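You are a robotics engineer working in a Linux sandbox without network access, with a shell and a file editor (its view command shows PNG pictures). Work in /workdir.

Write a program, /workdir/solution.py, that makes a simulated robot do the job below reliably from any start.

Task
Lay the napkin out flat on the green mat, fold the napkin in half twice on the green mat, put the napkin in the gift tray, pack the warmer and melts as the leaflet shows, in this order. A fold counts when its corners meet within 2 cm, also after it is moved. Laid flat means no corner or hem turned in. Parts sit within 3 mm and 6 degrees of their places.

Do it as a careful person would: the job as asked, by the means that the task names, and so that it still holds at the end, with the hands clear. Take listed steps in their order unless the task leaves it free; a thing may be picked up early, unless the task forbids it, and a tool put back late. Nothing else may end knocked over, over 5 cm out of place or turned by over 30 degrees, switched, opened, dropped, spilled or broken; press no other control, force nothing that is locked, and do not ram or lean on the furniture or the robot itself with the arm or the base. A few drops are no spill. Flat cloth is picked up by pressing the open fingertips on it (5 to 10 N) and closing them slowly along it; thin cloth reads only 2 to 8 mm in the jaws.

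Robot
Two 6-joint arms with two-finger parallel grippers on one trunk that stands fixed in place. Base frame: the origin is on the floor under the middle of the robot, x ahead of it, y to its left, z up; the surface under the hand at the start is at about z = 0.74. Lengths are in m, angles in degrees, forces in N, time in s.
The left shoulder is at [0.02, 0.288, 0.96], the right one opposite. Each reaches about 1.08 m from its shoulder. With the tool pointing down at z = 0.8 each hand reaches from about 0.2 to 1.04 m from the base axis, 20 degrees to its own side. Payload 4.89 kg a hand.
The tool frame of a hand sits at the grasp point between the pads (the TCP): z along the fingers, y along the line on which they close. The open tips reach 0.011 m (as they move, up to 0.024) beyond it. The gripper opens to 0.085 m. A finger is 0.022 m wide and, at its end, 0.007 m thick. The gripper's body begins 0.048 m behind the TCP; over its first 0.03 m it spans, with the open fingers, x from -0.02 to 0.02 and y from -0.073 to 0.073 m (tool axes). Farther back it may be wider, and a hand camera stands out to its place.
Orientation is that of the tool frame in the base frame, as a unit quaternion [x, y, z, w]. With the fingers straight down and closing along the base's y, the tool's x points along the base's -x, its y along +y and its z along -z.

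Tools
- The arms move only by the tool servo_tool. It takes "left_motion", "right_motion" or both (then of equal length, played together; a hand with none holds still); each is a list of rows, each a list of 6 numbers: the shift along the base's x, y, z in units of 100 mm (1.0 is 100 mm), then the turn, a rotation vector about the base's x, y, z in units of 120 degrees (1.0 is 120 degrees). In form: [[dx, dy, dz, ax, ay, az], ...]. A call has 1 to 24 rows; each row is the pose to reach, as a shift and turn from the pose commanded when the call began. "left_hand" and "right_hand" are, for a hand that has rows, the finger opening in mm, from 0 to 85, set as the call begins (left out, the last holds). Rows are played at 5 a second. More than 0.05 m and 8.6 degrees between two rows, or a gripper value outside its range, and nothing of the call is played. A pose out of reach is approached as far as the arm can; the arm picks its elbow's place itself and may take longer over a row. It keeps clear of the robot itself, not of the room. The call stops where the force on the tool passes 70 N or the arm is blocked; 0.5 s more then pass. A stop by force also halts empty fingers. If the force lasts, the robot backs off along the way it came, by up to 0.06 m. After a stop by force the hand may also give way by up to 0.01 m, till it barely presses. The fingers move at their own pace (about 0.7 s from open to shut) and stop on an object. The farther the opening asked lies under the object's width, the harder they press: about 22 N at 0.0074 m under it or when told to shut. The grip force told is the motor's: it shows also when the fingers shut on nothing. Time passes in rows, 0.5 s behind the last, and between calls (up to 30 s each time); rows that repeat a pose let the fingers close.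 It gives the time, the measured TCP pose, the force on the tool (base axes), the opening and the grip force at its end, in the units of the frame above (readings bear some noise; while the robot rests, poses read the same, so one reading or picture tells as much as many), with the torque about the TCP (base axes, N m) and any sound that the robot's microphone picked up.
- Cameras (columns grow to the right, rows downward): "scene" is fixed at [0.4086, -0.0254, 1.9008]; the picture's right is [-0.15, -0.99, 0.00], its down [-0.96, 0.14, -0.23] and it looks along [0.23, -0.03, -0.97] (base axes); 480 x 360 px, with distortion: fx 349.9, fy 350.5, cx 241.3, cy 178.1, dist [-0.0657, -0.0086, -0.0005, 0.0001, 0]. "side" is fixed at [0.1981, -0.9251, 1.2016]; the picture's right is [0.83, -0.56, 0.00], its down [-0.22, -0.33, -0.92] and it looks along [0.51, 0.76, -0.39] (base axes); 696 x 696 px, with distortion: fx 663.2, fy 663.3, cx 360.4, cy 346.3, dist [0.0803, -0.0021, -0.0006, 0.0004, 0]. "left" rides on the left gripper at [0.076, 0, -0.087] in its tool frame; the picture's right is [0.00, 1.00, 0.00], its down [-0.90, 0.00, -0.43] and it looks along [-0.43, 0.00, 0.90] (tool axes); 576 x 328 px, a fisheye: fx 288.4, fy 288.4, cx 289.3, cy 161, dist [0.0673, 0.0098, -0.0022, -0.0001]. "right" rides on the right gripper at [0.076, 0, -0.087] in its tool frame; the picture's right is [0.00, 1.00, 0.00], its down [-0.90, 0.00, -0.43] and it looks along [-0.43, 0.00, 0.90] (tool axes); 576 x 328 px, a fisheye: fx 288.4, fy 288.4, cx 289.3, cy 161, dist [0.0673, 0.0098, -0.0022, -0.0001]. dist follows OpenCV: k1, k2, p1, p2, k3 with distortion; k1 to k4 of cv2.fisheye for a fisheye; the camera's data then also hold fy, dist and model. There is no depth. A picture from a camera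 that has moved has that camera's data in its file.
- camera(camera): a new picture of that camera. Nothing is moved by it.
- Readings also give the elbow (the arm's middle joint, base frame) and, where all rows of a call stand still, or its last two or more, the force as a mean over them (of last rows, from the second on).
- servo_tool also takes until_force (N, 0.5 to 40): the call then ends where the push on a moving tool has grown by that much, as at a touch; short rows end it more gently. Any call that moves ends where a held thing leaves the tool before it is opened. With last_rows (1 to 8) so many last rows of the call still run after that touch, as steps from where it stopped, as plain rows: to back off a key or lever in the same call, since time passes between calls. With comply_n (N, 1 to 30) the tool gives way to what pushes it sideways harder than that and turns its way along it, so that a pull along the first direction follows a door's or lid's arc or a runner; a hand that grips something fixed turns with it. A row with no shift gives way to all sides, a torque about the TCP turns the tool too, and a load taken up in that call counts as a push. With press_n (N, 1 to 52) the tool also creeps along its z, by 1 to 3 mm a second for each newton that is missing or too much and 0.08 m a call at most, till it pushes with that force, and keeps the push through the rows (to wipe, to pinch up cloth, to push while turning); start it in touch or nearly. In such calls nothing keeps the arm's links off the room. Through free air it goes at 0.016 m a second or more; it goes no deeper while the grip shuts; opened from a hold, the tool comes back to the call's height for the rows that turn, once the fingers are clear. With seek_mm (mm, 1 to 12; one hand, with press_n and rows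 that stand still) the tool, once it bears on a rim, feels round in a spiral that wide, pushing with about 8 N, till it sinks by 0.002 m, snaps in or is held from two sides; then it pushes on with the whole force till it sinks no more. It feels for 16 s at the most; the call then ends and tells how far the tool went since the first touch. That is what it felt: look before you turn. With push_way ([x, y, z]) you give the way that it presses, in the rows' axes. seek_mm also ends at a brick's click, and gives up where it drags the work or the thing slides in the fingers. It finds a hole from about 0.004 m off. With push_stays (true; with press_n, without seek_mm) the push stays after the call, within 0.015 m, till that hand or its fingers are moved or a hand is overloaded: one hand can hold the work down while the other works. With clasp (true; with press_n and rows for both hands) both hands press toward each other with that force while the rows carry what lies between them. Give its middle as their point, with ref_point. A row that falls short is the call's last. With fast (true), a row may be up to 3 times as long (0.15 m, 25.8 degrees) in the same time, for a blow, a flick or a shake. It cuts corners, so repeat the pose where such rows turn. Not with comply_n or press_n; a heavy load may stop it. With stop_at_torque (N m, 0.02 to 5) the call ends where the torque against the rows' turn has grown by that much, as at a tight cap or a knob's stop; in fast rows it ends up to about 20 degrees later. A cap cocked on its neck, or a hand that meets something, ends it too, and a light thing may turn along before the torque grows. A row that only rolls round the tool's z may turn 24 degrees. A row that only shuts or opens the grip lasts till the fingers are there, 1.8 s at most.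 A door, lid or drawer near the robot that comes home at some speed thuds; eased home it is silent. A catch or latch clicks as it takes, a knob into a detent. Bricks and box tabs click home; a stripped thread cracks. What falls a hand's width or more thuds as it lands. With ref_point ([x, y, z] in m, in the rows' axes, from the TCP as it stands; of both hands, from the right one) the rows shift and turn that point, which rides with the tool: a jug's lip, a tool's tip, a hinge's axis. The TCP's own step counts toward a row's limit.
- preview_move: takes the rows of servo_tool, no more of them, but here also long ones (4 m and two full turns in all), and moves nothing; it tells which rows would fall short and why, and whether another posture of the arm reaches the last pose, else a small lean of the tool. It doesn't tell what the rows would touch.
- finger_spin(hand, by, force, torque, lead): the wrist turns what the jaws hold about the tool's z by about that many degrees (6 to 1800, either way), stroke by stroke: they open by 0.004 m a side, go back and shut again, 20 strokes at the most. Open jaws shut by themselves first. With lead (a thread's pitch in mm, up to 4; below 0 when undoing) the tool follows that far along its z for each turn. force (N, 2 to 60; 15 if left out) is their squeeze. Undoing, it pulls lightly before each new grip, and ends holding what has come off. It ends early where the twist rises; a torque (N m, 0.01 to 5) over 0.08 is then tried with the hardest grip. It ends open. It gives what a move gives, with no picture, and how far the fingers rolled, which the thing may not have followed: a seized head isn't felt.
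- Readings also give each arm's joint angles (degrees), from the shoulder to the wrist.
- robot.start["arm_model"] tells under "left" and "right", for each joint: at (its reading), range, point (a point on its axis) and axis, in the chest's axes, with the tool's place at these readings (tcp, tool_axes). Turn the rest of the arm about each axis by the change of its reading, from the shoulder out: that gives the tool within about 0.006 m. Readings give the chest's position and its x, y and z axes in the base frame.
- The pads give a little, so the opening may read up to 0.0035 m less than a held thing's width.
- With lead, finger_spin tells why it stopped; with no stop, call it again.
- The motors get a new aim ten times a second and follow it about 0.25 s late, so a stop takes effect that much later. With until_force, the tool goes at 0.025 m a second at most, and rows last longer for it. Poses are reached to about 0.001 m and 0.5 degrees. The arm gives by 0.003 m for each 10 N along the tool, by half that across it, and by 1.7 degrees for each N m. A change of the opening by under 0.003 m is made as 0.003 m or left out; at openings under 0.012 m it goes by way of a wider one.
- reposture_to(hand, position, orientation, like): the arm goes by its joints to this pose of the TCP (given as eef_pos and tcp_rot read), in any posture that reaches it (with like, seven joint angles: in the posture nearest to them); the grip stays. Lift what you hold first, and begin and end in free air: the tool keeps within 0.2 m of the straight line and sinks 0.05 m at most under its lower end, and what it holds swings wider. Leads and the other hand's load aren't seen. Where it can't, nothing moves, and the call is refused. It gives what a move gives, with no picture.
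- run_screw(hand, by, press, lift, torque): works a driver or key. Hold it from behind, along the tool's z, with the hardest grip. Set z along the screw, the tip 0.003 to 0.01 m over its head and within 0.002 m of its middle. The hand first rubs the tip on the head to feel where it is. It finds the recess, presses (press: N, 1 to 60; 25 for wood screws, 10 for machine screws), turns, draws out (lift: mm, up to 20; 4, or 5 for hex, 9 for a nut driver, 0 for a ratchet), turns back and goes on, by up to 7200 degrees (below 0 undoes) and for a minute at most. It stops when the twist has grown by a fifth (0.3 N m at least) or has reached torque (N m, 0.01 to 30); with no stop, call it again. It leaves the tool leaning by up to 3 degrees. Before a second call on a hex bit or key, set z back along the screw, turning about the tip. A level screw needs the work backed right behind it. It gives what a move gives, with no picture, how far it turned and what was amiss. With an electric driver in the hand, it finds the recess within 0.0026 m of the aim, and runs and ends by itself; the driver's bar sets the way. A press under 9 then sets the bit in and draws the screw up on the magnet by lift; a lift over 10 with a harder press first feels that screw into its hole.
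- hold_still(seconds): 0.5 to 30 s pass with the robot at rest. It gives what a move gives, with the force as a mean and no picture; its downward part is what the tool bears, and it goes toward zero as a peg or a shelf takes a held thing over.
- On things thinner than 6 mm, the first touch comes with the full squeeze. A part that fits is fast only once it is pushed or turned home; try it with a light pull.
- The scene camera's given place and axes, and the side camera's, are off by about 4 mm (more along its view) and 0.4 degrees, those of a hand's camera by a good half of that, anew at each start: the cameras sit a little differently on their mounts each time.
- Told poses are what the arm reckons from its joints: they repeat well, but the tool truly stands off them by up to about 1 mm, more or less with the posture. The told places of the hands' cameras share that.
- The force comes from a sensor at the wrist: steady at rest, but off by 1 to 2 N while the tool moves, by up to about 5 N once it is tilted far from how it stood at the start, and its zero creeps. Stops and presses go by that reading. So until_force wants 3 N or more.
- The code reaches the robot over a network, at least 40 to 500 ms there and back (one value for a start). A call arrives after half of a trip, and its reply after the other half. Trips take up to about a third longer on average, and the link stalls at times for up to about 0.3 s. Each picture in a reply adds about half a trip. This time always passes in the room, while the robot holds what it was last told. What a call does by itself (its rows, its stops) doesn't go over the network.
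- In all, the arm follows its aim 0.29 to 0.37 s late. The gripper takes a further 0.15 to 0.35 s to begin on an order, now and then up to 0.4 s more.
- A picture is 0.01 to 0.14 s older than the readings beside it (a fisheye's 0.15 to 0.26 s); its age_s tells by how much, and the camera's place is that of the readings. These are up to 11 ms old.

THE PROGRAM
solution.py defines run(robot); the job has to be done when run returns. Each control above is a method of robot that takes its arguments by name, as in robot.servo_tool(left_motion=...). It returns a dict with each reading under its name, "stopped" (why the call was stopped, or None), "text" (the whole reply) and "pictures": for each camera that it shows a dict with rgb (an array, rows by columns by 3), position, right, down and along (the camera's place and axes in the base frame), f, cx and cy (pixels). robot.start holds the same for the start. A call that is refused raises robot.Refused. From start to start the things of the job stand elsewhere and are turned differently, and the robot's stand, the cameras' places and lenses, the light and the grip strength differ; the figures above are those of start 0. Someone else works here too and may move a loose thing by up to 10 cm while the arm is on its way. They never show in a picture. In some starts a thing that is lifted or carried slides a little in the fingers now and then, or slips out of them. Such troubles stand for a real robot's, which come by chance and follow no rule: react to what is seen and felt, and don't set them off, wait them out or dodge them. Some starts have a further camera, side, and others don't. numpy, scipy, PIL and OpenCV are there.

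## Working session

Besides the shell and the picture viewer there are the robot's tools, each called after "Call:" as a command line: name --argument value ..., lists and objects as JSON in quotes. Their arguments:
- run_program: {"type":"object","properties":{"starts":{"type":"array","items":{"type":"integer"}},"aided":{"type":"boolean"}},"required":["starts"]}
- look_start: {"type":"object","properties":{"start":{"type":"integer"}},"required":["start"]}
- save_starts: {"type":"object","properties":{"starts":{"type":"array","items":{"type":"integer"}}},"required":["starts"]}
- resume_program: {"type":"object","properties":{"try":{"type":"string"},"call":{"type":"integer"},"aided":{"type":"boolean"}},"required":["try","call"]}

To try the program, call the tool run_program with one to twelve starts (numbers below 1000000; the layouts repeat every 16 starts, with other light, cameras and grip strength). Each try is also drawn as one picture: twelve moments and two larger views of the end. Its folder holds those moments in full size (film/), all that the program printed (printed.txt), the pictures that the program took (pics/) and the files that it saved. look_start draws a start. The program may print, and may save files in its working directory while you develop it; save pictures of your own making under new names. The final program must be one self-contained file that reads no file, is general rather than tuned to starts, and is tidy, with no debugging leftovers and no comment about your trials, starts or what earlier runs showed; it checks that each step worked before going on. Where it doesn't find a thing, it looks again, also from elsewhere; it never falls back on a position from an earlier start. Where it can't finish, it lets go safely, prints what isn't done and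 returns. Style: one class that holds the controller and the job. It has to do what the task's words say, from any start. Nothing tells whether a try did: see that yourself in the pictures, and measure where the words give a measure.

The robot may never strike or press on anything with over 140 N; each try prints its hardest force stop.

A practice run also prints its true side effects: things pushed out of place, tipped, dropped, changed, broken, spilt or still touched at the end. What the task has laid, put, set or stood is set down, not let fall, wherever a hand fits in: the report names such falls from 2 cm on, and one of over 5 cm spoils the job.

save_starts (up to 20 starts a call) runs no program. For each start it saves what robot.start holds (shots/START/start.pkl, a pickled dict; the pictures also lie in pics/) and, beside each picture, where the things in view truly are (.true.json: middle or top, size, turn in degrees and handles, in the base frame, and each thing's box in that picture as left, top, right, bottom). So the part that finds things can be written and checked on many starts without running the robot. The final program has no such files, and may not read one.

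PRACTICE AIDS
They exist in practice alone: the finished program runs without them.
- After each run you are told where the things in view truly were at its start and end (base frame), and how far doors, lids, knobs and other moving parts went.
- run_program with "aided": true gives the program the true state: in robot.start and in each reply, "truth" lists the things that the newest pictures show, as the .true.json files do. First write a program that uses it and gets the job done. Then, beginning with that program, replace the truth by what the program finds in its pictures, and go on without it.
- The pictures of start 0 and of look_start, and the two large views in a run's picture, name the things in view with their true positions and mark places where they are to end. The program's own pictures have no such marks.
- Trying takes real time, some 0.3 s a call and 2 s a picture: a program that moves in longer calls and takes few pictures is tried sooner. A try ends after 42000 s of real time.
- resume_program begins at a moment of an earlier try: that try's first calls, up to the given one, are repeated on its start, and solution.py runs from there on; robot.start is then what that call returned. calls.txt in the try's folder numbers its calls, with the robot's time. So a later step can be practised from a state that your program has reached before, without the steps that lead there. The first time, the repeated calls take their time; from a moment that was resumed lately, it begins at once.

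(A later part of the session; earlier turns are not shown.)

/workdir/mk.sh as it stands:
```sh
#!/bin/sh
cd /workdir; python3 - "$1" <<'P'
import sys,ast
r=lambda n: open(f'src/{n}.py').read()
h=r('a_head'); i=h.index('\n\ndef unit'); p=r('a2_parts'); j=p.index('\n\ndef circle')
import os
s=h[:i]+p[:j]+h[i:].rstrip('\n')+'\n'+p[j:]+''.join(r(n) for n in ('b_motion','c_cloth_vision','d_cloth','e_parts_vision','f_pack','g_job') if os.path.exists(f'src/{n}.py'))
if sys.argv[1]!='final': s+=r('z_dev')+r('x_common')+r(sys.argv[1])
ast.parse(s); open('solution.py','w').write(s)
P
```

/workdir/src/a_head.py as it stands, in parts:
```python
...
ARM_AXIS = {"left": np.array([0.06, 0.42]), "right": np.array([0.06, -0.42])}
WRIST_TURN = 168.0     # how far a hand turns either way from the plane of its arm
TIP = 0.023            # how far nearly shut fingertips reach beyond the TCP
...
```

```bash
cd /workdir && cat src/c_cloth_vision.py src/g_job.py src/run24.py src/z_dev.py
```

```text
    # ------------------------------------------------------------------ seeing the mat and the napkin

    @staticmethod
    def spot_mat(pics):
        """The middle of the green square, from pictures that may each show only part of it."""
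        cell = 0.004
        xy = grid((0.7, 0.1), 0.55, 0.7, cell)
        votes = np.zeros(xy.shape[:2], np.float32)
        for pic in pics:
            rgb, seen = top_view(pic, xy, TABLE)
            red, yellow = tints(cv2.GaussianBlur(rgb, (0, 0), 1.0))
            green = seen & (red < -0.1) & (yellow > 0.22)
            votes += cv2.morphologyEx(green.astype(np.uint8), cv2.MORPH_OPEN, disc(2))
        side = int(round(MAT / cell)) | 1
        inside = cv2.boxFilter(np.minimum(votes, 1.0), -1, (side, side), borderType=cv2.BORDER_CONSTANT)
        if inside.max() < 0.3:
            return None
        return xy[inside > inside.max() - 0.002].mean(0)

    @staticmethod
    def napkin_mask(pic, xy, z):
        """Where the level z shows the napkin's terracotta, with the stripes between."""
        rgb, seen = top_view(pic, xy, z)
        rgb = cv2.GaussianBlur(rgb, (0, 0), 0.8)
        strong = seen & terracotta(rgb) & (rgb[..., 0] > 45)
        return cv2.morphologyEx(strong.astype(np.uint8), cv2.MORPH_CLOSE, disc(5)) > 0

    def see_cloth(self, pic):
        """The napkin as seen from above: its mask, its area and its outline."""
        xy = grid(self.mat + (0.07, 0.08), 0.30, 0.31, CELL)
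        rgb, seen = top_view(pic, xy, TABLE + 0.003)
        rgb = cv2.GaussianBlur(rgb, (0, 0), 0.8)
        red = tints(rgb)[0]
        on_mat = seen & (np.abs(xy - self.mat).max(-1) < MAT / 2 - 0.007)
        green = on_mat & (red < -0.08)
        if green.sum() < 500:
            return None
        mat_red, mat_light = np.median(red[green]), np.median(rgb[..., 1][green])
        strong = seen & (terracotta(rgb) | on_mat & (red > 0.22)) & (rgb[..., 0] > 0.3 * mat_light)
        pale = on_mat & (red > 0.2 * mat_red) & ((rgb[..., 0] > 0.95 * mat_light) | (red > 0.25))
        strong = cv2.morphologyEx(strong.astype(np.uint8), cv2.MORPH_CLOSE, disc(5)) > 0
        mask = cv2.morphologyEx((strong | pale).astype(np.uint8), cv2.MORPH_OPEN, disc(1)) > 0
        labels, count = ndimage.label(mask)
        sizes = ndimage.sum(strong & on_mat, labels, np.arange(count + 1)) * CELL ** 2
        mask = ndimage.binary_fill_holes(mask & (sizes > 0.0003)[labels])
        rim = mask & ~ndimage.binary_erosion(mask) & ndimage.binary_erosion(seen, iterations=3)
        if rim.sum() < 20:
            return None
        return {"xy": xy, "rgb": rgb, "mask": mask, "area": mask.sum() * CELL ** 2, "outline": xy[rim]}

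    @staticmethod
    def inward_at(cloth, point, radius=0.045):
        """The way from a point of the outline into the napkin, and how much of a disc there it fills."""
        near = cloth["xy"][cloth["mask"]] - point
        near = near[norm(near) < radius]
        if not len(near):
            return 0.0, 0.0
        return heading(near.mean(0)), len(near) * CELL ** 2 / (np.pi * radius ** 2)

    @staticmethod
    def edges_round(outline, tip, inward, nearest, farthest):
        """The angle between the two edges at some distance from a tip, and the point where they would meet."""
        ring = outline[(norm(outline - tip) > nearest) & (norm(outline - tip) < farthest)]
        across = (ring - tip) @ unit(inward + 90)
        edges = []
        for points in (ring[across > 0], ring[across <= 0]):
            if len(points) < 8:
                return 0.0, tip
            middle = points.mean(0)
            way = np.linalg.svd(points - middle, full_matrices=False)[2][0]
            edges.append((middle, way * np.sign(way @ (middle - tip))))
        (first, one), (second, other) = edges
        angle = abs(wrap(heading(one) - heading(other)))
        if not 30 < angle < 150:
            return angle, tip
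        return angle, first + one * np.linalg.solve(np.column_stack([one, -other]), second - first)[0]

    def corner_near(self, cloth, place, inward, within):
        """The tip of the outline near a place, and how far it is from being a plain square corner."""
        outline = cloth["outline"]
        near = outline[norm(outline - place) < within]
        if len(near) < 8:
            return None
        tip = near[np.argmin(near @ unit(inward))]
        angle = self.edges_round(outline, tip, inward, 0.008, 0.04)[0]
        wide, apex = self.edges_round(outline, tip, inward, 0.04, 0.11)
        cut = (tip - apex) @ unit(inward)
        flaw = max((angle - 90) / 24, (90 - angle) / 42, abs(wide - 90) / 16, cut / 0.011, norm(tip - apex) / 0.018)
        return {"tip": tip, "inward": inward, "angle": angle, "wide": wide, "gap": cut, "flaw": flaw, "clean": flaw < 1.35}

    @staticmethod
    def square_corner(cloth, tip, ways):
        """Where two edges meet that run along ways from about a tip. None if they are not seen."""
        if cloth is None:
            return None
        for within in (0.025, 0.012):
            local = (cloth["outline"] - tip) @ ways.T
            edges = [local[(np.abs(local[:, 1 - k] - 0.026) < 0.016) & (np.abs(local[:, k]) < within), k] for k in (0, 1)]
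            if min(map(len, edges)) < 8:
                return None
            tip = tip + [np.median(edge) for edge in edges] @ ways
        return tip

    def corners(self, cloth):
        """The four corners of a napkin that lies roughly square, counterclockwise from the near left one."""
        turn = wrap(cv2.minAreaRect(cloth["outline"].astype(np.float32) * 1000)[2], 90)
        return [self.corner_near(cloth, self.mat, inward, 1.0) for inward in turn - 45 + 90 * np.arange(4)]

    def measure(self, cloth):
        """The lengths of the four sides, and how far the outline strays from them."""
        tips = np.array([corner["tip"] for corner in self.corners(cloth)])
        sides = np.roll(tips, -1, 0) - tips
        inside = np.min([(cloth["outline"] - tip) @ unit(heading(side) + 90) for tip, side in zip(tips, sides)], 0)
        return norm(sides), np.abs(inside).max()

    def is_flat(self, cloth, slack):
        corners, (sides, stray) = self.corners(cloth), self.measure(cloth)
        return (all(corner["clean"] and np.abs(corner["tip"] - self.mat).max() < MAT / 2 for corner in corners)
                and sides.min() > NAPKIN - 0.019 - 2 * slack and stray < 0.012 + slack
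                and cloth["area"] > 0.91 * NAPKIN ** 2)

    def is_folded(self, cloth, times, slack):
        sides, stray = self.measure(cloth)
        wanted = NAPKIN / 2 * np.array([1, 2, 1, 2] if times == 1 else [1, 1, 1, 1])
        return np.abs(sides - wanted).max() < 0.024 + 2 * slack and stray < 0.014 + 0.003 * times + 2 * slack


    # ------------------------------------------------------------------ the job

    def find_mat(self):
        pics = [self.unmasked(camera, self.robot.start["pictures"][camera]) for camera in ("scene", "left")]
        for xy in ((0.55, 0.15), (0.7, 0.35), (0.7, 0.0)):
            self.mat = self.spot_mat(pics)
            if self.mat is not None:
                return True
            pics.append(self.view(np.array(xy), 1.15, 0, "left"))
        return False

    def get_bearings(self):
        """Find the mat and the tray, and learn how both hand cameras sit."""
        if not self.find_mat():
            return False
        self.go({"left": self.park("left")})
        if not self.find_tray():
            return False
        self.go({"right": [self.raised("right", 0.95), self.aim("right", self.on_mat(-0.2, -0.62), 1.0)]})
        self.fit_sockets("left")
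        return True

    def pack_napkin(self):
        """Spread, fold and stow the napkin. Each look at it decides what comes next."""
        folds = None
        while self.now["clock"] < NAPKIN_TIME:
            cloth = self.survey()
            if cloth is None:
                folds = None
                if not self.fetch():
                    return False
                continue
            slack = np.interp(self.now["clock"], [400, 900], [0.0, 0.005])
            before, folds = folds, 0 if self.is_flat(cloth, slack) else None
            for times in (1, 2):
                if before in (times - 1, times) and self.is_folded(cloth, times, slack):
                    folds = times
            self.describe(cloth, folds)
            if folds is None:
                done = self.spread(cloth)
            elif folds < 2:
                self.hems_tried = []
                done = self.turn_over(cloth) if folds else self.drape(cloth)
            else:
                done = self.find_tray() and self.stow(cloth)
                if done and self.is_stowed(0.23):
                    return True
            if not done:
                self.note("abandon", shot=True)
                self.abandon()
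        return False

    def clear_hands(self):
        self.go({hand: [self.raised(hand, 0.9), self.park(hand)] for hand in HANDS})

    def work(self):
        steps = {"finding the mat and the tray": self.get_bearings, "the napkin": self.pack_napkin,
                 "finding the sockets": self.find_tray}
        steps.update({"the " + name: partial(self.pack, name) for name in PARTS})
        try:
            for name, step in list(steps.items()):
                if not step():
                    break
                del steps[name]
        except self.robot.Refused as refusal:
            print("The robot refused a move:", refusal)
            self.put_down()
        if self.mat is not None:
            self.clear_hands()
        print("Not done: " + ", ".join(steps) if steps else "The gift tray is packed.")

    def put_down(self):
        """Lower whatever a hand still holds until it touches, and let it go."""
        for hand in HANDS:
            if self.now[hand + "_grasp_force"] > 2:
                pose = self.pose(hand)
                self.go({hand: pose + (TABLE + TIP - pose[2]) * UP}, speed=0.025, until_force=5)
                self.stay([hand], grip=min(1000 * self.width(hand) + 12, 85))


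def run(robot):
    GiftPacker(robot).work()
def run(robot):
    c=Dev(robot); c.fits=[]; j=start_no(); c.CAP=5400
    c.FOLD_INSET=(0.033,0.044)[j%2]; c.DEEP,c.TILT=((0.056,2.4),(0.076,1.9))[j//2%2]
    c.w('VAR',c.FOLD_INSET,c.DEEP)
    try: c.work()
    except TimeoutError: print('cap')


import time, json, os
class Dev(GiftPacker):
    CAP=5400; STEPS=[]; BACK=0.037; IRON=True
    STROKE=[(0.016,0.01,0.0),(0.024,0.022,0.004),(0.035,0.02,0.01),(0.042,0.013,0.014),(0.046,0.006,0.016)]
    def __init__(self, robot):
        super().__init__(robot); self.t0=time.time(); self.k=0; self.truth=robot.start.get('truth'); self.logf=open('log.txt','w'); self.released=None; self.npic=0
    def w(self,*a): print(f"[{time.time()-self.t0:.0f}s c{self.now['clock']}]",*a,file=self.logf,flush=True)
    def call(self,name,**a):
        if time.time()-self.t0>self.CAP: raise TimeoutError
        r=super().call(name,**a); n=self.now
        self.w('  ',name,{k:(len(v) if k.endswith('motion') else v) for k,v in a.items()},'STOP '+str(r) if r else '',*[f"|{h[0]} {np.round(self.pose(h),4).tolist()[:3]}{np.round(self.pose(h)[3:]).tolist()} F{n[h+'_ft_force']} w{n[h+'_width']} g{n[h+'_grasp_force']}" for h in HANDS if h+'_motion' in a])
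        known=('clock','left','right','chest')
        for line in n['text'].split('\n'):
            if not line.startswith(known): self.w('      TEXT',line[:300])
        return r
    def look(self,camera):
        r=self.robot.camera(camera=camera); self.truth=r.get('truth') or self.truth; self.npic+=1
        self.w('   look',camera,self.npic); self.pic=self.unmasked(camera,r['pictures'][camera])
        with open('truth.txt','a') as f: print(json.dumps({'cam':camera,'n':self.npic,'pos':list(self.pic['position']),'truth':r.get('truth'),'mat':None if self.mat is None else list(self.mat),**{h:[list(self.pose(h)),self.width(h)] for h in HANDS}}),file=f)
        return self.pic
    def shots(self,hands=HANDS):
        for h in hands: self.look(h)
    def true(self,name):
        for t in self.truth or []:
            if t['name']==name and 'top' not in t: return t
    def describe(self,cloth,folds):
        corners,(sides,stray)=self.corners(cloth),self.measure(cloth)
        self.note(f"SEEN {folds} "+" ".join("%.1f"%c["flaw"] for c in corners)+f" {np.round(sides*1000).astype(int)} {stray:.3f}",cloth,[c["tip"] for c in corners])
    def note(self,text,cloth=None,marks=(),side=False,shot=False):
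        if shot: self.shots()
        if side:
            try: self.look('side')
            except Exception: self.look('scene')
        n=self.true('napkin'); self.k+=1
        self.w(f'N{self.k}',text,'' if cloth is None else f"area {cloth['area']:.4f}",'' if not n else f"TRUE open {n['lies_open']} top {n['top_z']} "+str(np.round((np.array(n['own_corners'])-[*self.mat,TABLE])*1000).astype(int).tolist()))
        if cloth is not None:
            im=cloth['rgb'].astype(np.uint8).copy(); o=cloth['xy'][0,0]
            px=lambda p:(int((p[1]-o[1])/CELL),int((p[0]-o[0])/CELL))
            for p in marks: cv2.circle(im,px(p),7,(0,0,255),2)
            if n:
                for p in n['own_corners']: cv2.circle(im,px(p),3,(0,255,255),-1)
            im=np.ascontiguousarray(im[::-1,::-1][50:,40:]); cv2.putText(im,text[:30],(3,50),0,0.7,(255,255,255),2)
            cv2.imwrite(f'n{self.k:02d}.png',im[...,::-1])
TN={'tealight':'beeswax tealight','warmer':'melt warmer','dish':'warmer dish',**{k+' melt':k+' wax melt' for k in ('red','pink','orange','purple','green')}}
def _report(self,name,what,state,*more):
    t=self.true(TN[name])
    self.w('P',name,what,None if state is None else f"{np.round(state[:3]*1000,1).tolist()} tilt {tilt_of(state):.0f}",*more,'' if not t else f"TRUE {t['centre']} {t['tilt']}"+('' if state is None else f" err {np.round((state[:3]-t['centre'])*1000,1).tolist()}"))
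Dev.report=_report; Dev.OFF={}
def _go(self,paths,speed=0.24,grip=None,**o):
    r=GiftPacker.go(self,paths,speed,grip,**o)
    for h,p in paths.items():
        d=self.pose(h)-np.atleast_2d(p)[-1]
        if not r and (norm(d[:3])>0.004 or norm(d[3:])>2.5): self.w('SHORT',h,np.round(d,3).tolist())
    return r
Dev.go=_go
def start_no(): return int(os.getcwd().split('start')[-1].split('_')[0].split('/')[0]) if 'start' in os.getcwd() else 0
```

```bash
cd /workdir && sed -i 's/^WRIST_TURN = 168.0 /WRIST_TURN = 173.0 /' src/a_head.py && grep -n WRIST_TURN src/a_head.py && cat t5.py | head -80 && cat src/f_pack.py
```

```text
14:WRIST_TURN = 173.0     # how far a hand turns either way from the plane of its arm
import sys,os,numpy as np,fake,geo,importlib.util,pickle
sp=importlib.util.spec_from_file_location('s','/workdir/solution.py'); S=importlib.util.module_from_spec(sp); sp.loader.exec_module(S)
os.makedirs('/tmp/f',exist_ok=True)
M=np.array([.698,.098]); poly=[[-.167,.167],[-.167,-.167],[.167,-.167],[.167,.167]]
f=fake.Fake(0,lambda s,cam: fake.render(s,cam,poly,M)); os.chdir('/tmp/f')
o=f.servo_tool
def st(**a):
    n=o(**a)
    for h in S.HANDS:
        if h+'_hand' in a: n[h+'_grasp_force']=20*(a[h+'_hand']<1)
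    return n
f.servo_tool=st
c=S.Dev(f); c.SMOOTH=.012; c.FOLD_INSET=.033; c.DEEP=.06; c.TILT=3; c.mat=M; c.tray=S.state_at([M[0]-.066,M[1]-.355,0])
cl=c.survey(); c.describe(cl,0); print(c.is_flat(cl,0),c.drape(cl))
poly[:]=[[-.19,.05],[-.19,-.115],[.145,-.115],[.145,.05]]
cl=c.survey(); print(c.is_folded(cl,1,0)); 
sc=c.see_cloth
import types
k=[0]
def note(text,*a,**kw):
    S.Dev.note(c,text,*a,**kw)
    if text.startswith('swept') and k[0]==0: k[0]=1; poly[0][0]=poly[1][0]=-.06
c.note=note
print(c.turn_over(cl))
poly[:]=[[-.022,.05],[-.022,-.115],[.145,-.115],[.145,.05]]
cl=c.survey(); print(c.is_folded(cl,2,0),c.stow(cl),c.is_stowed(.2),c.fetch()); print(c.spread(cl)); c.put_down(); c.clear_hands()
    # ------------------------------------------------------------------ packing the parts

    def move(self, *poses, speed=0.24, opening=None, **options):
        grip = None if opening is None else {"right": 1000 * opening}
        return self.go({"right": list(poses)}, speed, grip, **options)

    def watch(self, hand="right"):
        """A picture from a hand, once it has come to rest."""
        self.stay([hand])
        return self.look(hand)

    def view(self, xy, z, yaw, hand="right"):
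        now, path = self.pose(hand), [self.aim(hand, xy, z, yaw)]
        if norm(now[:2] - xy) > 0.03:
            path = [self.raised(hand, 0.89), self.aim(hand, xy, max(z, 0.89), yaw)] + path
        elif now[2] < z - 0.02:
            path = [self.raised(hand, z - 0.02)] + path
        self.go({hand: path}, grip={hand: 85} if now[2] > z - 0.03 else None)
        return self.watch(hand)

    def overviews(self):
        for x, y, z, yaw in ((-0.16, -0.54, 1.1, 0), (-0.02, -0.6, 1.03, 50), (-0.02, -0.38, 1.03, -50)):
            yield self.view(self.on_mat(x, y), z, yaw)

    def find_tray(self):
        """Find the tray from above, then fix its place from close by."""
        for pic in self.overviews():
            tray = self.spot_tray(pic)
            if tray is not None:
                self.tray = tray
                self.spot_loose(pic, self.on_tray(0.0, -0.25), (0.2, 0.17))
                if self.fit_sockets("right"):
                    return True
        return False

    def spot_loose(self, pic, centre, half):
        spots = {name: self.spot(name, pic, centre, half) for name in PARTS if name not in self.packed}
        self.loose.update({name: spot for name, spot in spots.items() if spot is not None})
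        return spots

    def fit_sockets(self, hand):
        """Look at the free sockets. This tells the tray's place and, the first time, how the hand's camera sits."""
        first = hand not in self.camera_errors
        stands = [(0.03, 0.0, 1.03, 0), (0.1, -0.02, 0.87, -85), (0.085, 0.0, 0.85, 0), (0.1, 0.0, 0.87, 85)]
        pics = [self.view(self.on_tray(x, y), z, yaw, hand) for x, y, z, yaw in (stands if first else [(0.09, 0.0, 0.9, 0)])]
        shape = sockets(name for name in list(PARTS)[1:] if name not in self.packed)
        spread = [0.01, 0.01, 0, 0, 0, 0.05 * (len(shape.rims) > 1)] + first * [0.003, 0.003, 0.003, 0.005, 0.005, 0.005]
        state, share = shape.fit(pics, shape.snap(pics, self.tray, 0.012), spread, (6, 4, 2.5, 1.5))
        self.w("calib", hand, np.round(state * 1000, 1).tolist(), share)
        if share < 0.55:
            return False
        self.tray = state_at(state[:3], state[3:6])
        self.camera_errors.setdefault(hand, state[6:])
        return True

    def leads(self, name):
        """Places at which a part may be: where it was last, then what views from above show."""
        if name in self.loose:
            yield self.loose[name]
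        for half in ((0.2, 0.17), (0.26, 0.42)):
            for pic in self.overviews():
                near = self.spot_loose(pic, self.on_tray(0.0, -0.25), half)[name]
                if near is not None:
                    yield near

    def find(self, name):
        """The state of a loose part, and posts for the other parts round it. None if it is not seen."""
        part = PARTS[name]
        for near in self.leads(name):
            by_stack = self.packed and norm(near[:2] - self.seat_of("warmer")[:2]) < 0.11
            z = max(near[2] + part.half + 0.085, 0.89 * bool(by_stack))
            pics = [self.view(near[:2], z, -40)]
            nearer = self.spot(name, pics[0], near[:2], (0.09, 0.09), near[2])
            if nearer is None:
                continue
            if norm(nearer - near) > 0.02:
                near, pics = nearer, [self.view(nearer[:2], z, -40)]
            pics.append(self.view(near[:2], z, 40))
            state = self.stance(name, pics, near)
            self.report(name, "stance", state, sorted([(round(q, 2), round(tilt_of(s)), round(heading(axis_of(s)))) for s, q in self.fits])[::-1][:5])
            if state is not None:
                self.loose[name] = state[:3]
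                spots = list(self.loose.items())
                spots += [(other, self.spot(other, pic, state[:2], (0.11, 0.11))) for pic in pics for other in self.loose]
                return state, [(*spot[:2], PARTS[other].radius, spot[2] + PARTS[other].half) for other, spot in spots
                               if other != name and spot is not None and norm(spot[:2] - state[:2]) > 0.025]
        return None, []

    def seat_of(self, name):
        part = PARTS[name]
        return np.append(self.on_tray(*part.seat[:2]), part.seat[2] + part.half)

    def posts(self, loose):
        """What a hand must keep off, as upright posts (x, y, radius, top): the rim, the napkin, the leaflet, parts."""
        (x, y), steps = TRAY / 2 - 0.0035, np.linspace(-1, 1, 60)
        posts = [(*self.on_tray(*point), 0.0035, RIM) for s in steps
                 for point in ((x, s * y), (-x, s * y), (0.048, s * y), (s * x, y), (s * x, -y))]
        posts += [(*self.on_tray(0.235 + back, 0.35 * s - 0.1), 0.03, TABLE + 2.7 * back + 0.03)
                  for s in steps for back in (0.0, 0.02, 0.045, 0.09)]
        posts += [(*self.seat_of(name)[:2], PARTS[name].radius, self.seat_of(name)[2] + PARTS[name].half)
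                  for name in self.packed]
        return np.array(posts + loose)

    def clearance(self, pose, opening, posts, load=()):
        points = pose[:3] + self.attitude(pose).apply(np.concatenate([*hand_boxes(opening), *load]))
        beside = norm(points[:, None, :2] - posts[:, :2]) - posts[:, 2]
        return np.maximum(beside, points[:, None, 2] - posts[:, 3]).min()

    def roomiest(self, poses, opening, posts):
        """The pose that leaves the most room, and of equal ones the least turned."""
        return max(poses, key=lambda pose: min(self.clearance(pose, opening, posts), 0.01) - 2e-5 * abs(pose[3])
                   - (not self.reaches("right", pose + 0.1 * UP)))

    def gripping(self, part, middle, yaw, lean=(0.0, 0.0), depth=None):
        """The pose in which the fingertips reach `depth` past a part's middle."""
        depth = part.half - part.hold if depth is None else depth
        return self.placed(middle[:2], middle[2], yaw, lean, finger_reach(2 * part.radius) - depth)

    def grips(self, part):
        return -0.005 < self.width("right") - 2 * part.radius < 0.003 and self.now["right_grasp_force"] > 5

    def take(self, name, state, pose):
        """Shut the jaws on a part, after a last look from close by. Tells whether they hold it."""
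        part = PARTS[name]
        above = 2 * part.half - part.hold + 0.012 + 0.012 * (tilt_of(state) > 10)
        self.move(pose + max(self.pose("right")[2] - pose[2], above) * UP, pose + above * UP, opening=2 * part.radius + 0.014)
        again, share = body(part).fit([self.watch()], state, [0.003, 0.003], (6, 4, 2.5, 1.5))
        self.report(name, "last", again, round(share, 2))
        pose = pose + np.pad(again[:2] - state[:2], (0, 4))
        if share < 0.4:
            return False
        if self.move(pose + (above - 0.006) * UP, pose, speed=0.025, until_force=8):
            if self.pose("right")[2] - pose[2] > 0.008:
                return False
            self.move(self.pose("right") + 0.002 * UP)
        self.stay(["right"], grip=2000 * part.radius - 8)
        return self.grips(part)

    def release(self, part, wider=0.0045):
        self.stay(["right"], grip=max(2000 * part.radius + 1000 * wider, 1000 * self.width("right")))
        self.move(self.pose("right") + 0.035 * UP, speed=0.08)

    def ferry(self, name, goal, posts):
        """Carry a part to over a pose, as low as the things on the way allow. Tells whether it is still held."""
        part, start = PARTS[name], self.pose("right")
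        path, load = np.linspace(start, goal, 16), [circle(part.radius, finger_reach(2 * part.radius) + part.hold)]
        for z in np.arange(start[2] + 0.02, 1.0, 0.01):
            path[:, 2] = np.maximum(path[:, 2], z)
            if min(self.clearance(pose, 2 * part.radius, posts, load) for pose in path) > 0.012:
                break
        stopped = self.move(*path, speed=0.15)
        self.loose[name] = np.append(self.pose("right")[:2], BOARD + part.half)
        return not stopped and self.grips(part)

    def set_down(self, name, goal, posts):
        if self.ferry(name, goal, posts):
            self.move(goal + 0.012 * UP, speed=0.1)
            self.move(goal - 0.006 * UP, speed=0.01, until_force=4)

    def stand_up(self, name, state, loose):
        """Take a part that lies or leans, turn it up and set it down on a free spot of the board."""
        part, posts = PARTS[name], self.posts(loose)
        tilt, way = min(tilt_of(state), 90.0), heading(axis_of(state))
        low, high = min(tilt / 2, 20.0), min(tilt - min(tilt / 2, 20.0), 46.0)
        plans = {wrap(way): (high, low), wrap(way + 180): (low, high)}
        pose = self.roomiest([self.gripping(part, state, yaw, -first * unit(way), 0.007) for yaw, (first, _) in plans.items()],
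                             2 * part.radius + 0.014, posts)
        spots = [self.on_tray(x, y) for x in np.arange(-0.1, 0.07, 0.04) for y in np.arange(-0.3, -0.17, 0.04)]
        goals = [self.gripping(part, [*xy, BOARD + part.half + 0.005], pose[3], plans[pose[3]][1] * unit(way), 0.007) for xy in spots]
        if self.take(name, state, pose):
            self.set_down(name, max(goals, key=lambda goal: min(self.clearance(goal, 0.085, posts), 0.015)
                                    + min((norm(posts[:, :2] - goal[:2]) - posts[:, 2]).min(), 0.07)), posts)
        self.release(part, 0.014)

    def sight(self, name, pic, held):
        """Where a picture shows the socket or the part that the held part goes into. None if not near its place."""
        part, xy = PARTS[name], self.seat_of(name)[:2]
        cv2.fillConvexPoly(pic["free"], cv2.convexHull(Shape.pixels(pic, 1.08 * body(part).solid, held).astype(np.int32)), 0)
        if part.mouth[1] == BLOCK:
            shape, guess = Shape([], [circle(*part.mouth)]), state_at([*xy, 0.0])
        else:
            shape, guess = body(PARTS[self.packed[-1]]), state_at(self.seat_of(self.packed[-1]))
        state, share = shape.fit([pic], guess, [0.003, 0.003], (6, 4, 2.5, 1.5))
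        self.w("mouth", np.round((state[:2] - xy) * 1000, 1), round(share, 2))
        if share < 0.5 or norm(state[:2] - xy) > 0.005:
            return None
        if part.mouth[1] == BLOCK:
            self.tray[:2] += state[:2] - xy
            return state[:2]
        return (state[:2] + xy) / 2

    def insert(self, name, state, loose):
        """Take a part to its seat and lower it by touch. Tells whether it was let go there."""
        part, posts, seat = PARTS[name], self.posts(loose), self.seat_of(name)
        sunk, rest = part.mouth[1] - part.seat[2], BOARD + part.half
        level = np.append(state[:2], rest if abs(state[2] - rest) < 0.004 else state[2])
        origin = self.roomiest([self.gripping(part, level, yaw) for yaw in range(-100, 101, 10)], 2 * part.radius + 0.014, posts)
        pose = self.roomiest([self.gripping(part, seat, yaw) for yaw in range(-100, 101, 5)], 2 * part.radius + 0.005, posts)
        ahead = np.array([*(0.7 * part.radius * unit(pose[3])), 0.032 + sunk, 0, 0, 0])
        if not (self.take(name, state, origin) and self.ferry(name, pose + ahead, posts)):
            return False
        pic, now = self.watch(), self.pose("right")
        nominal = state_at(now[:3] + seat - pose[:3])
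        held, share = body(part).fit([pic], nominal, [0.002, 0.002, 0.004, 0.1, 0.1], (6, 4, 2.5, 1.5))
        self.report(name, "held", held, np.round(self.attitude(now).inv().apply(held[:3] - nominal[:3]) * 1000, 1), round(share, 2))
        self.report(name, "nominal", nominal, round(body(part).fit([pic], nominal, [0.0005, 0.0005, 0.0005], (2, 1.5))[1], 2))
        target = self.sight(name, pic, held)
        if target is None:
            self.set_down(name, origin, posts)
            self.release(part)
            self.find_tray()
            return False
        pose[:2] = target
        if self.move(np.array([*target, *now[2:]]), pose + (min(sunk, 0.007) + 0.006) * UP, speed=0.1):
            return False
        self.move(pose - 0.003 * UP, speed=0.008, until_force=5)
        self.w("short", round((self.pose("right")[2] - pose[2]) * 1000, 1))
        if self.grips(part) and name != "red melt" and self.pose("right")[2] - pose[2] > 0.003:
            self.stay(["right"], press_n=8, seek_mm=4)
            self.w("short", round((self.pose("right")[2] - pose[2]) * 1000, 1))
        return self.grips(part)

    def seated(self, name):
        """Look at a part in its seat from two sides. Returns its state, or None, and whether it sits well."""
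        part, seat = PARTS[name], self.seat_of(name)
        pics = [self.view(seat[:2], max(seat[2] + part.half + 0.07, 0.875 * ("dish" in self.packed)), yaw) for yaw in (-20, 60)]
        shape = body(part, (part.mouth[1] - part.seat[2]) * (part.mouth[1] == BLOCK))
        state, share = shape.fit(pics, shape.snap(pics, state_at(seat), 0.006), [0.005, 0.005, 0.005, 0.15, 0.15])
        self.report(name, "check", state, np.round((state[:3] - seat) * 1000, 1), round(share, 2))
        if share < 0.45 or self.spot(name, pics[0], seat[:2], (0.015, 0.015), seat[2]) is None and part.hue not in (None, 183):
            return None, False
        off = state[:3] - seat
        sits = norm(off[:2]) < (0.0026 if name == "red melt" else 0.007) and off[2] < 0.0035
        sits = sits and (name == "tealight" or tilt_of(state) < 6)
        if sits and part.mouth[1] == BLOCK and norm(off[:2]) > 0.002:
            self.tray[:2] += off[:2]
        return state, sits

    def press_home(self, name, state):
        """Press on a part's top with both fingertips."""
        part = PARTS[name]
        opening, top = 2 * part.radius - 0.014, self.seat_of(name)[2] + part.half
        pose = self.roomiest([self.placed(state[:2], top, yaw, (0, 0), finger_reach(opening)) for yaw in range(-100, 101, 10)],
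                             opening, self.posts([]))
        self.move(pose + 0.04 * UP, pose + 0.012 * UP, opening=opening)
        self.move(pose - 0.003 * UP, speed=0.008, until_force=6)
        self.move(pose + 0.04 * UP, speed=0.1)

    def pack(self, name):
        part, state, loose = PARTS[name], None, []
        for _ in range(8):
            if state is None:
                state, loose = self.find(name)
            if state is None:
                return False
            if tilt_of(state) > 9:
                self.stand_up(name, state, loose)
                state = None
                continue
            placed, state = self.insert(name, state, loose), None
            self.release(part)
            if placed:
                state, sits = self.seated(name)
                if state is not None and not sits and name != "red melt":
                    self.press_home(name, state)
                    state, sits = self.seated(name)
                if sits:
                    self.packed.append(name)
                    del self.loose[name]
                    return True
        return False
```

```bash
cd /workdir && ./mk.sh run24 && timeout 300 python3 t5.py && grep -c . /tmp/f/log.txt && grep -n "SHORT\|STOP" /tmp/f/log.txt | head
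```

```text
True True
True
True
True True False True
False
172
```

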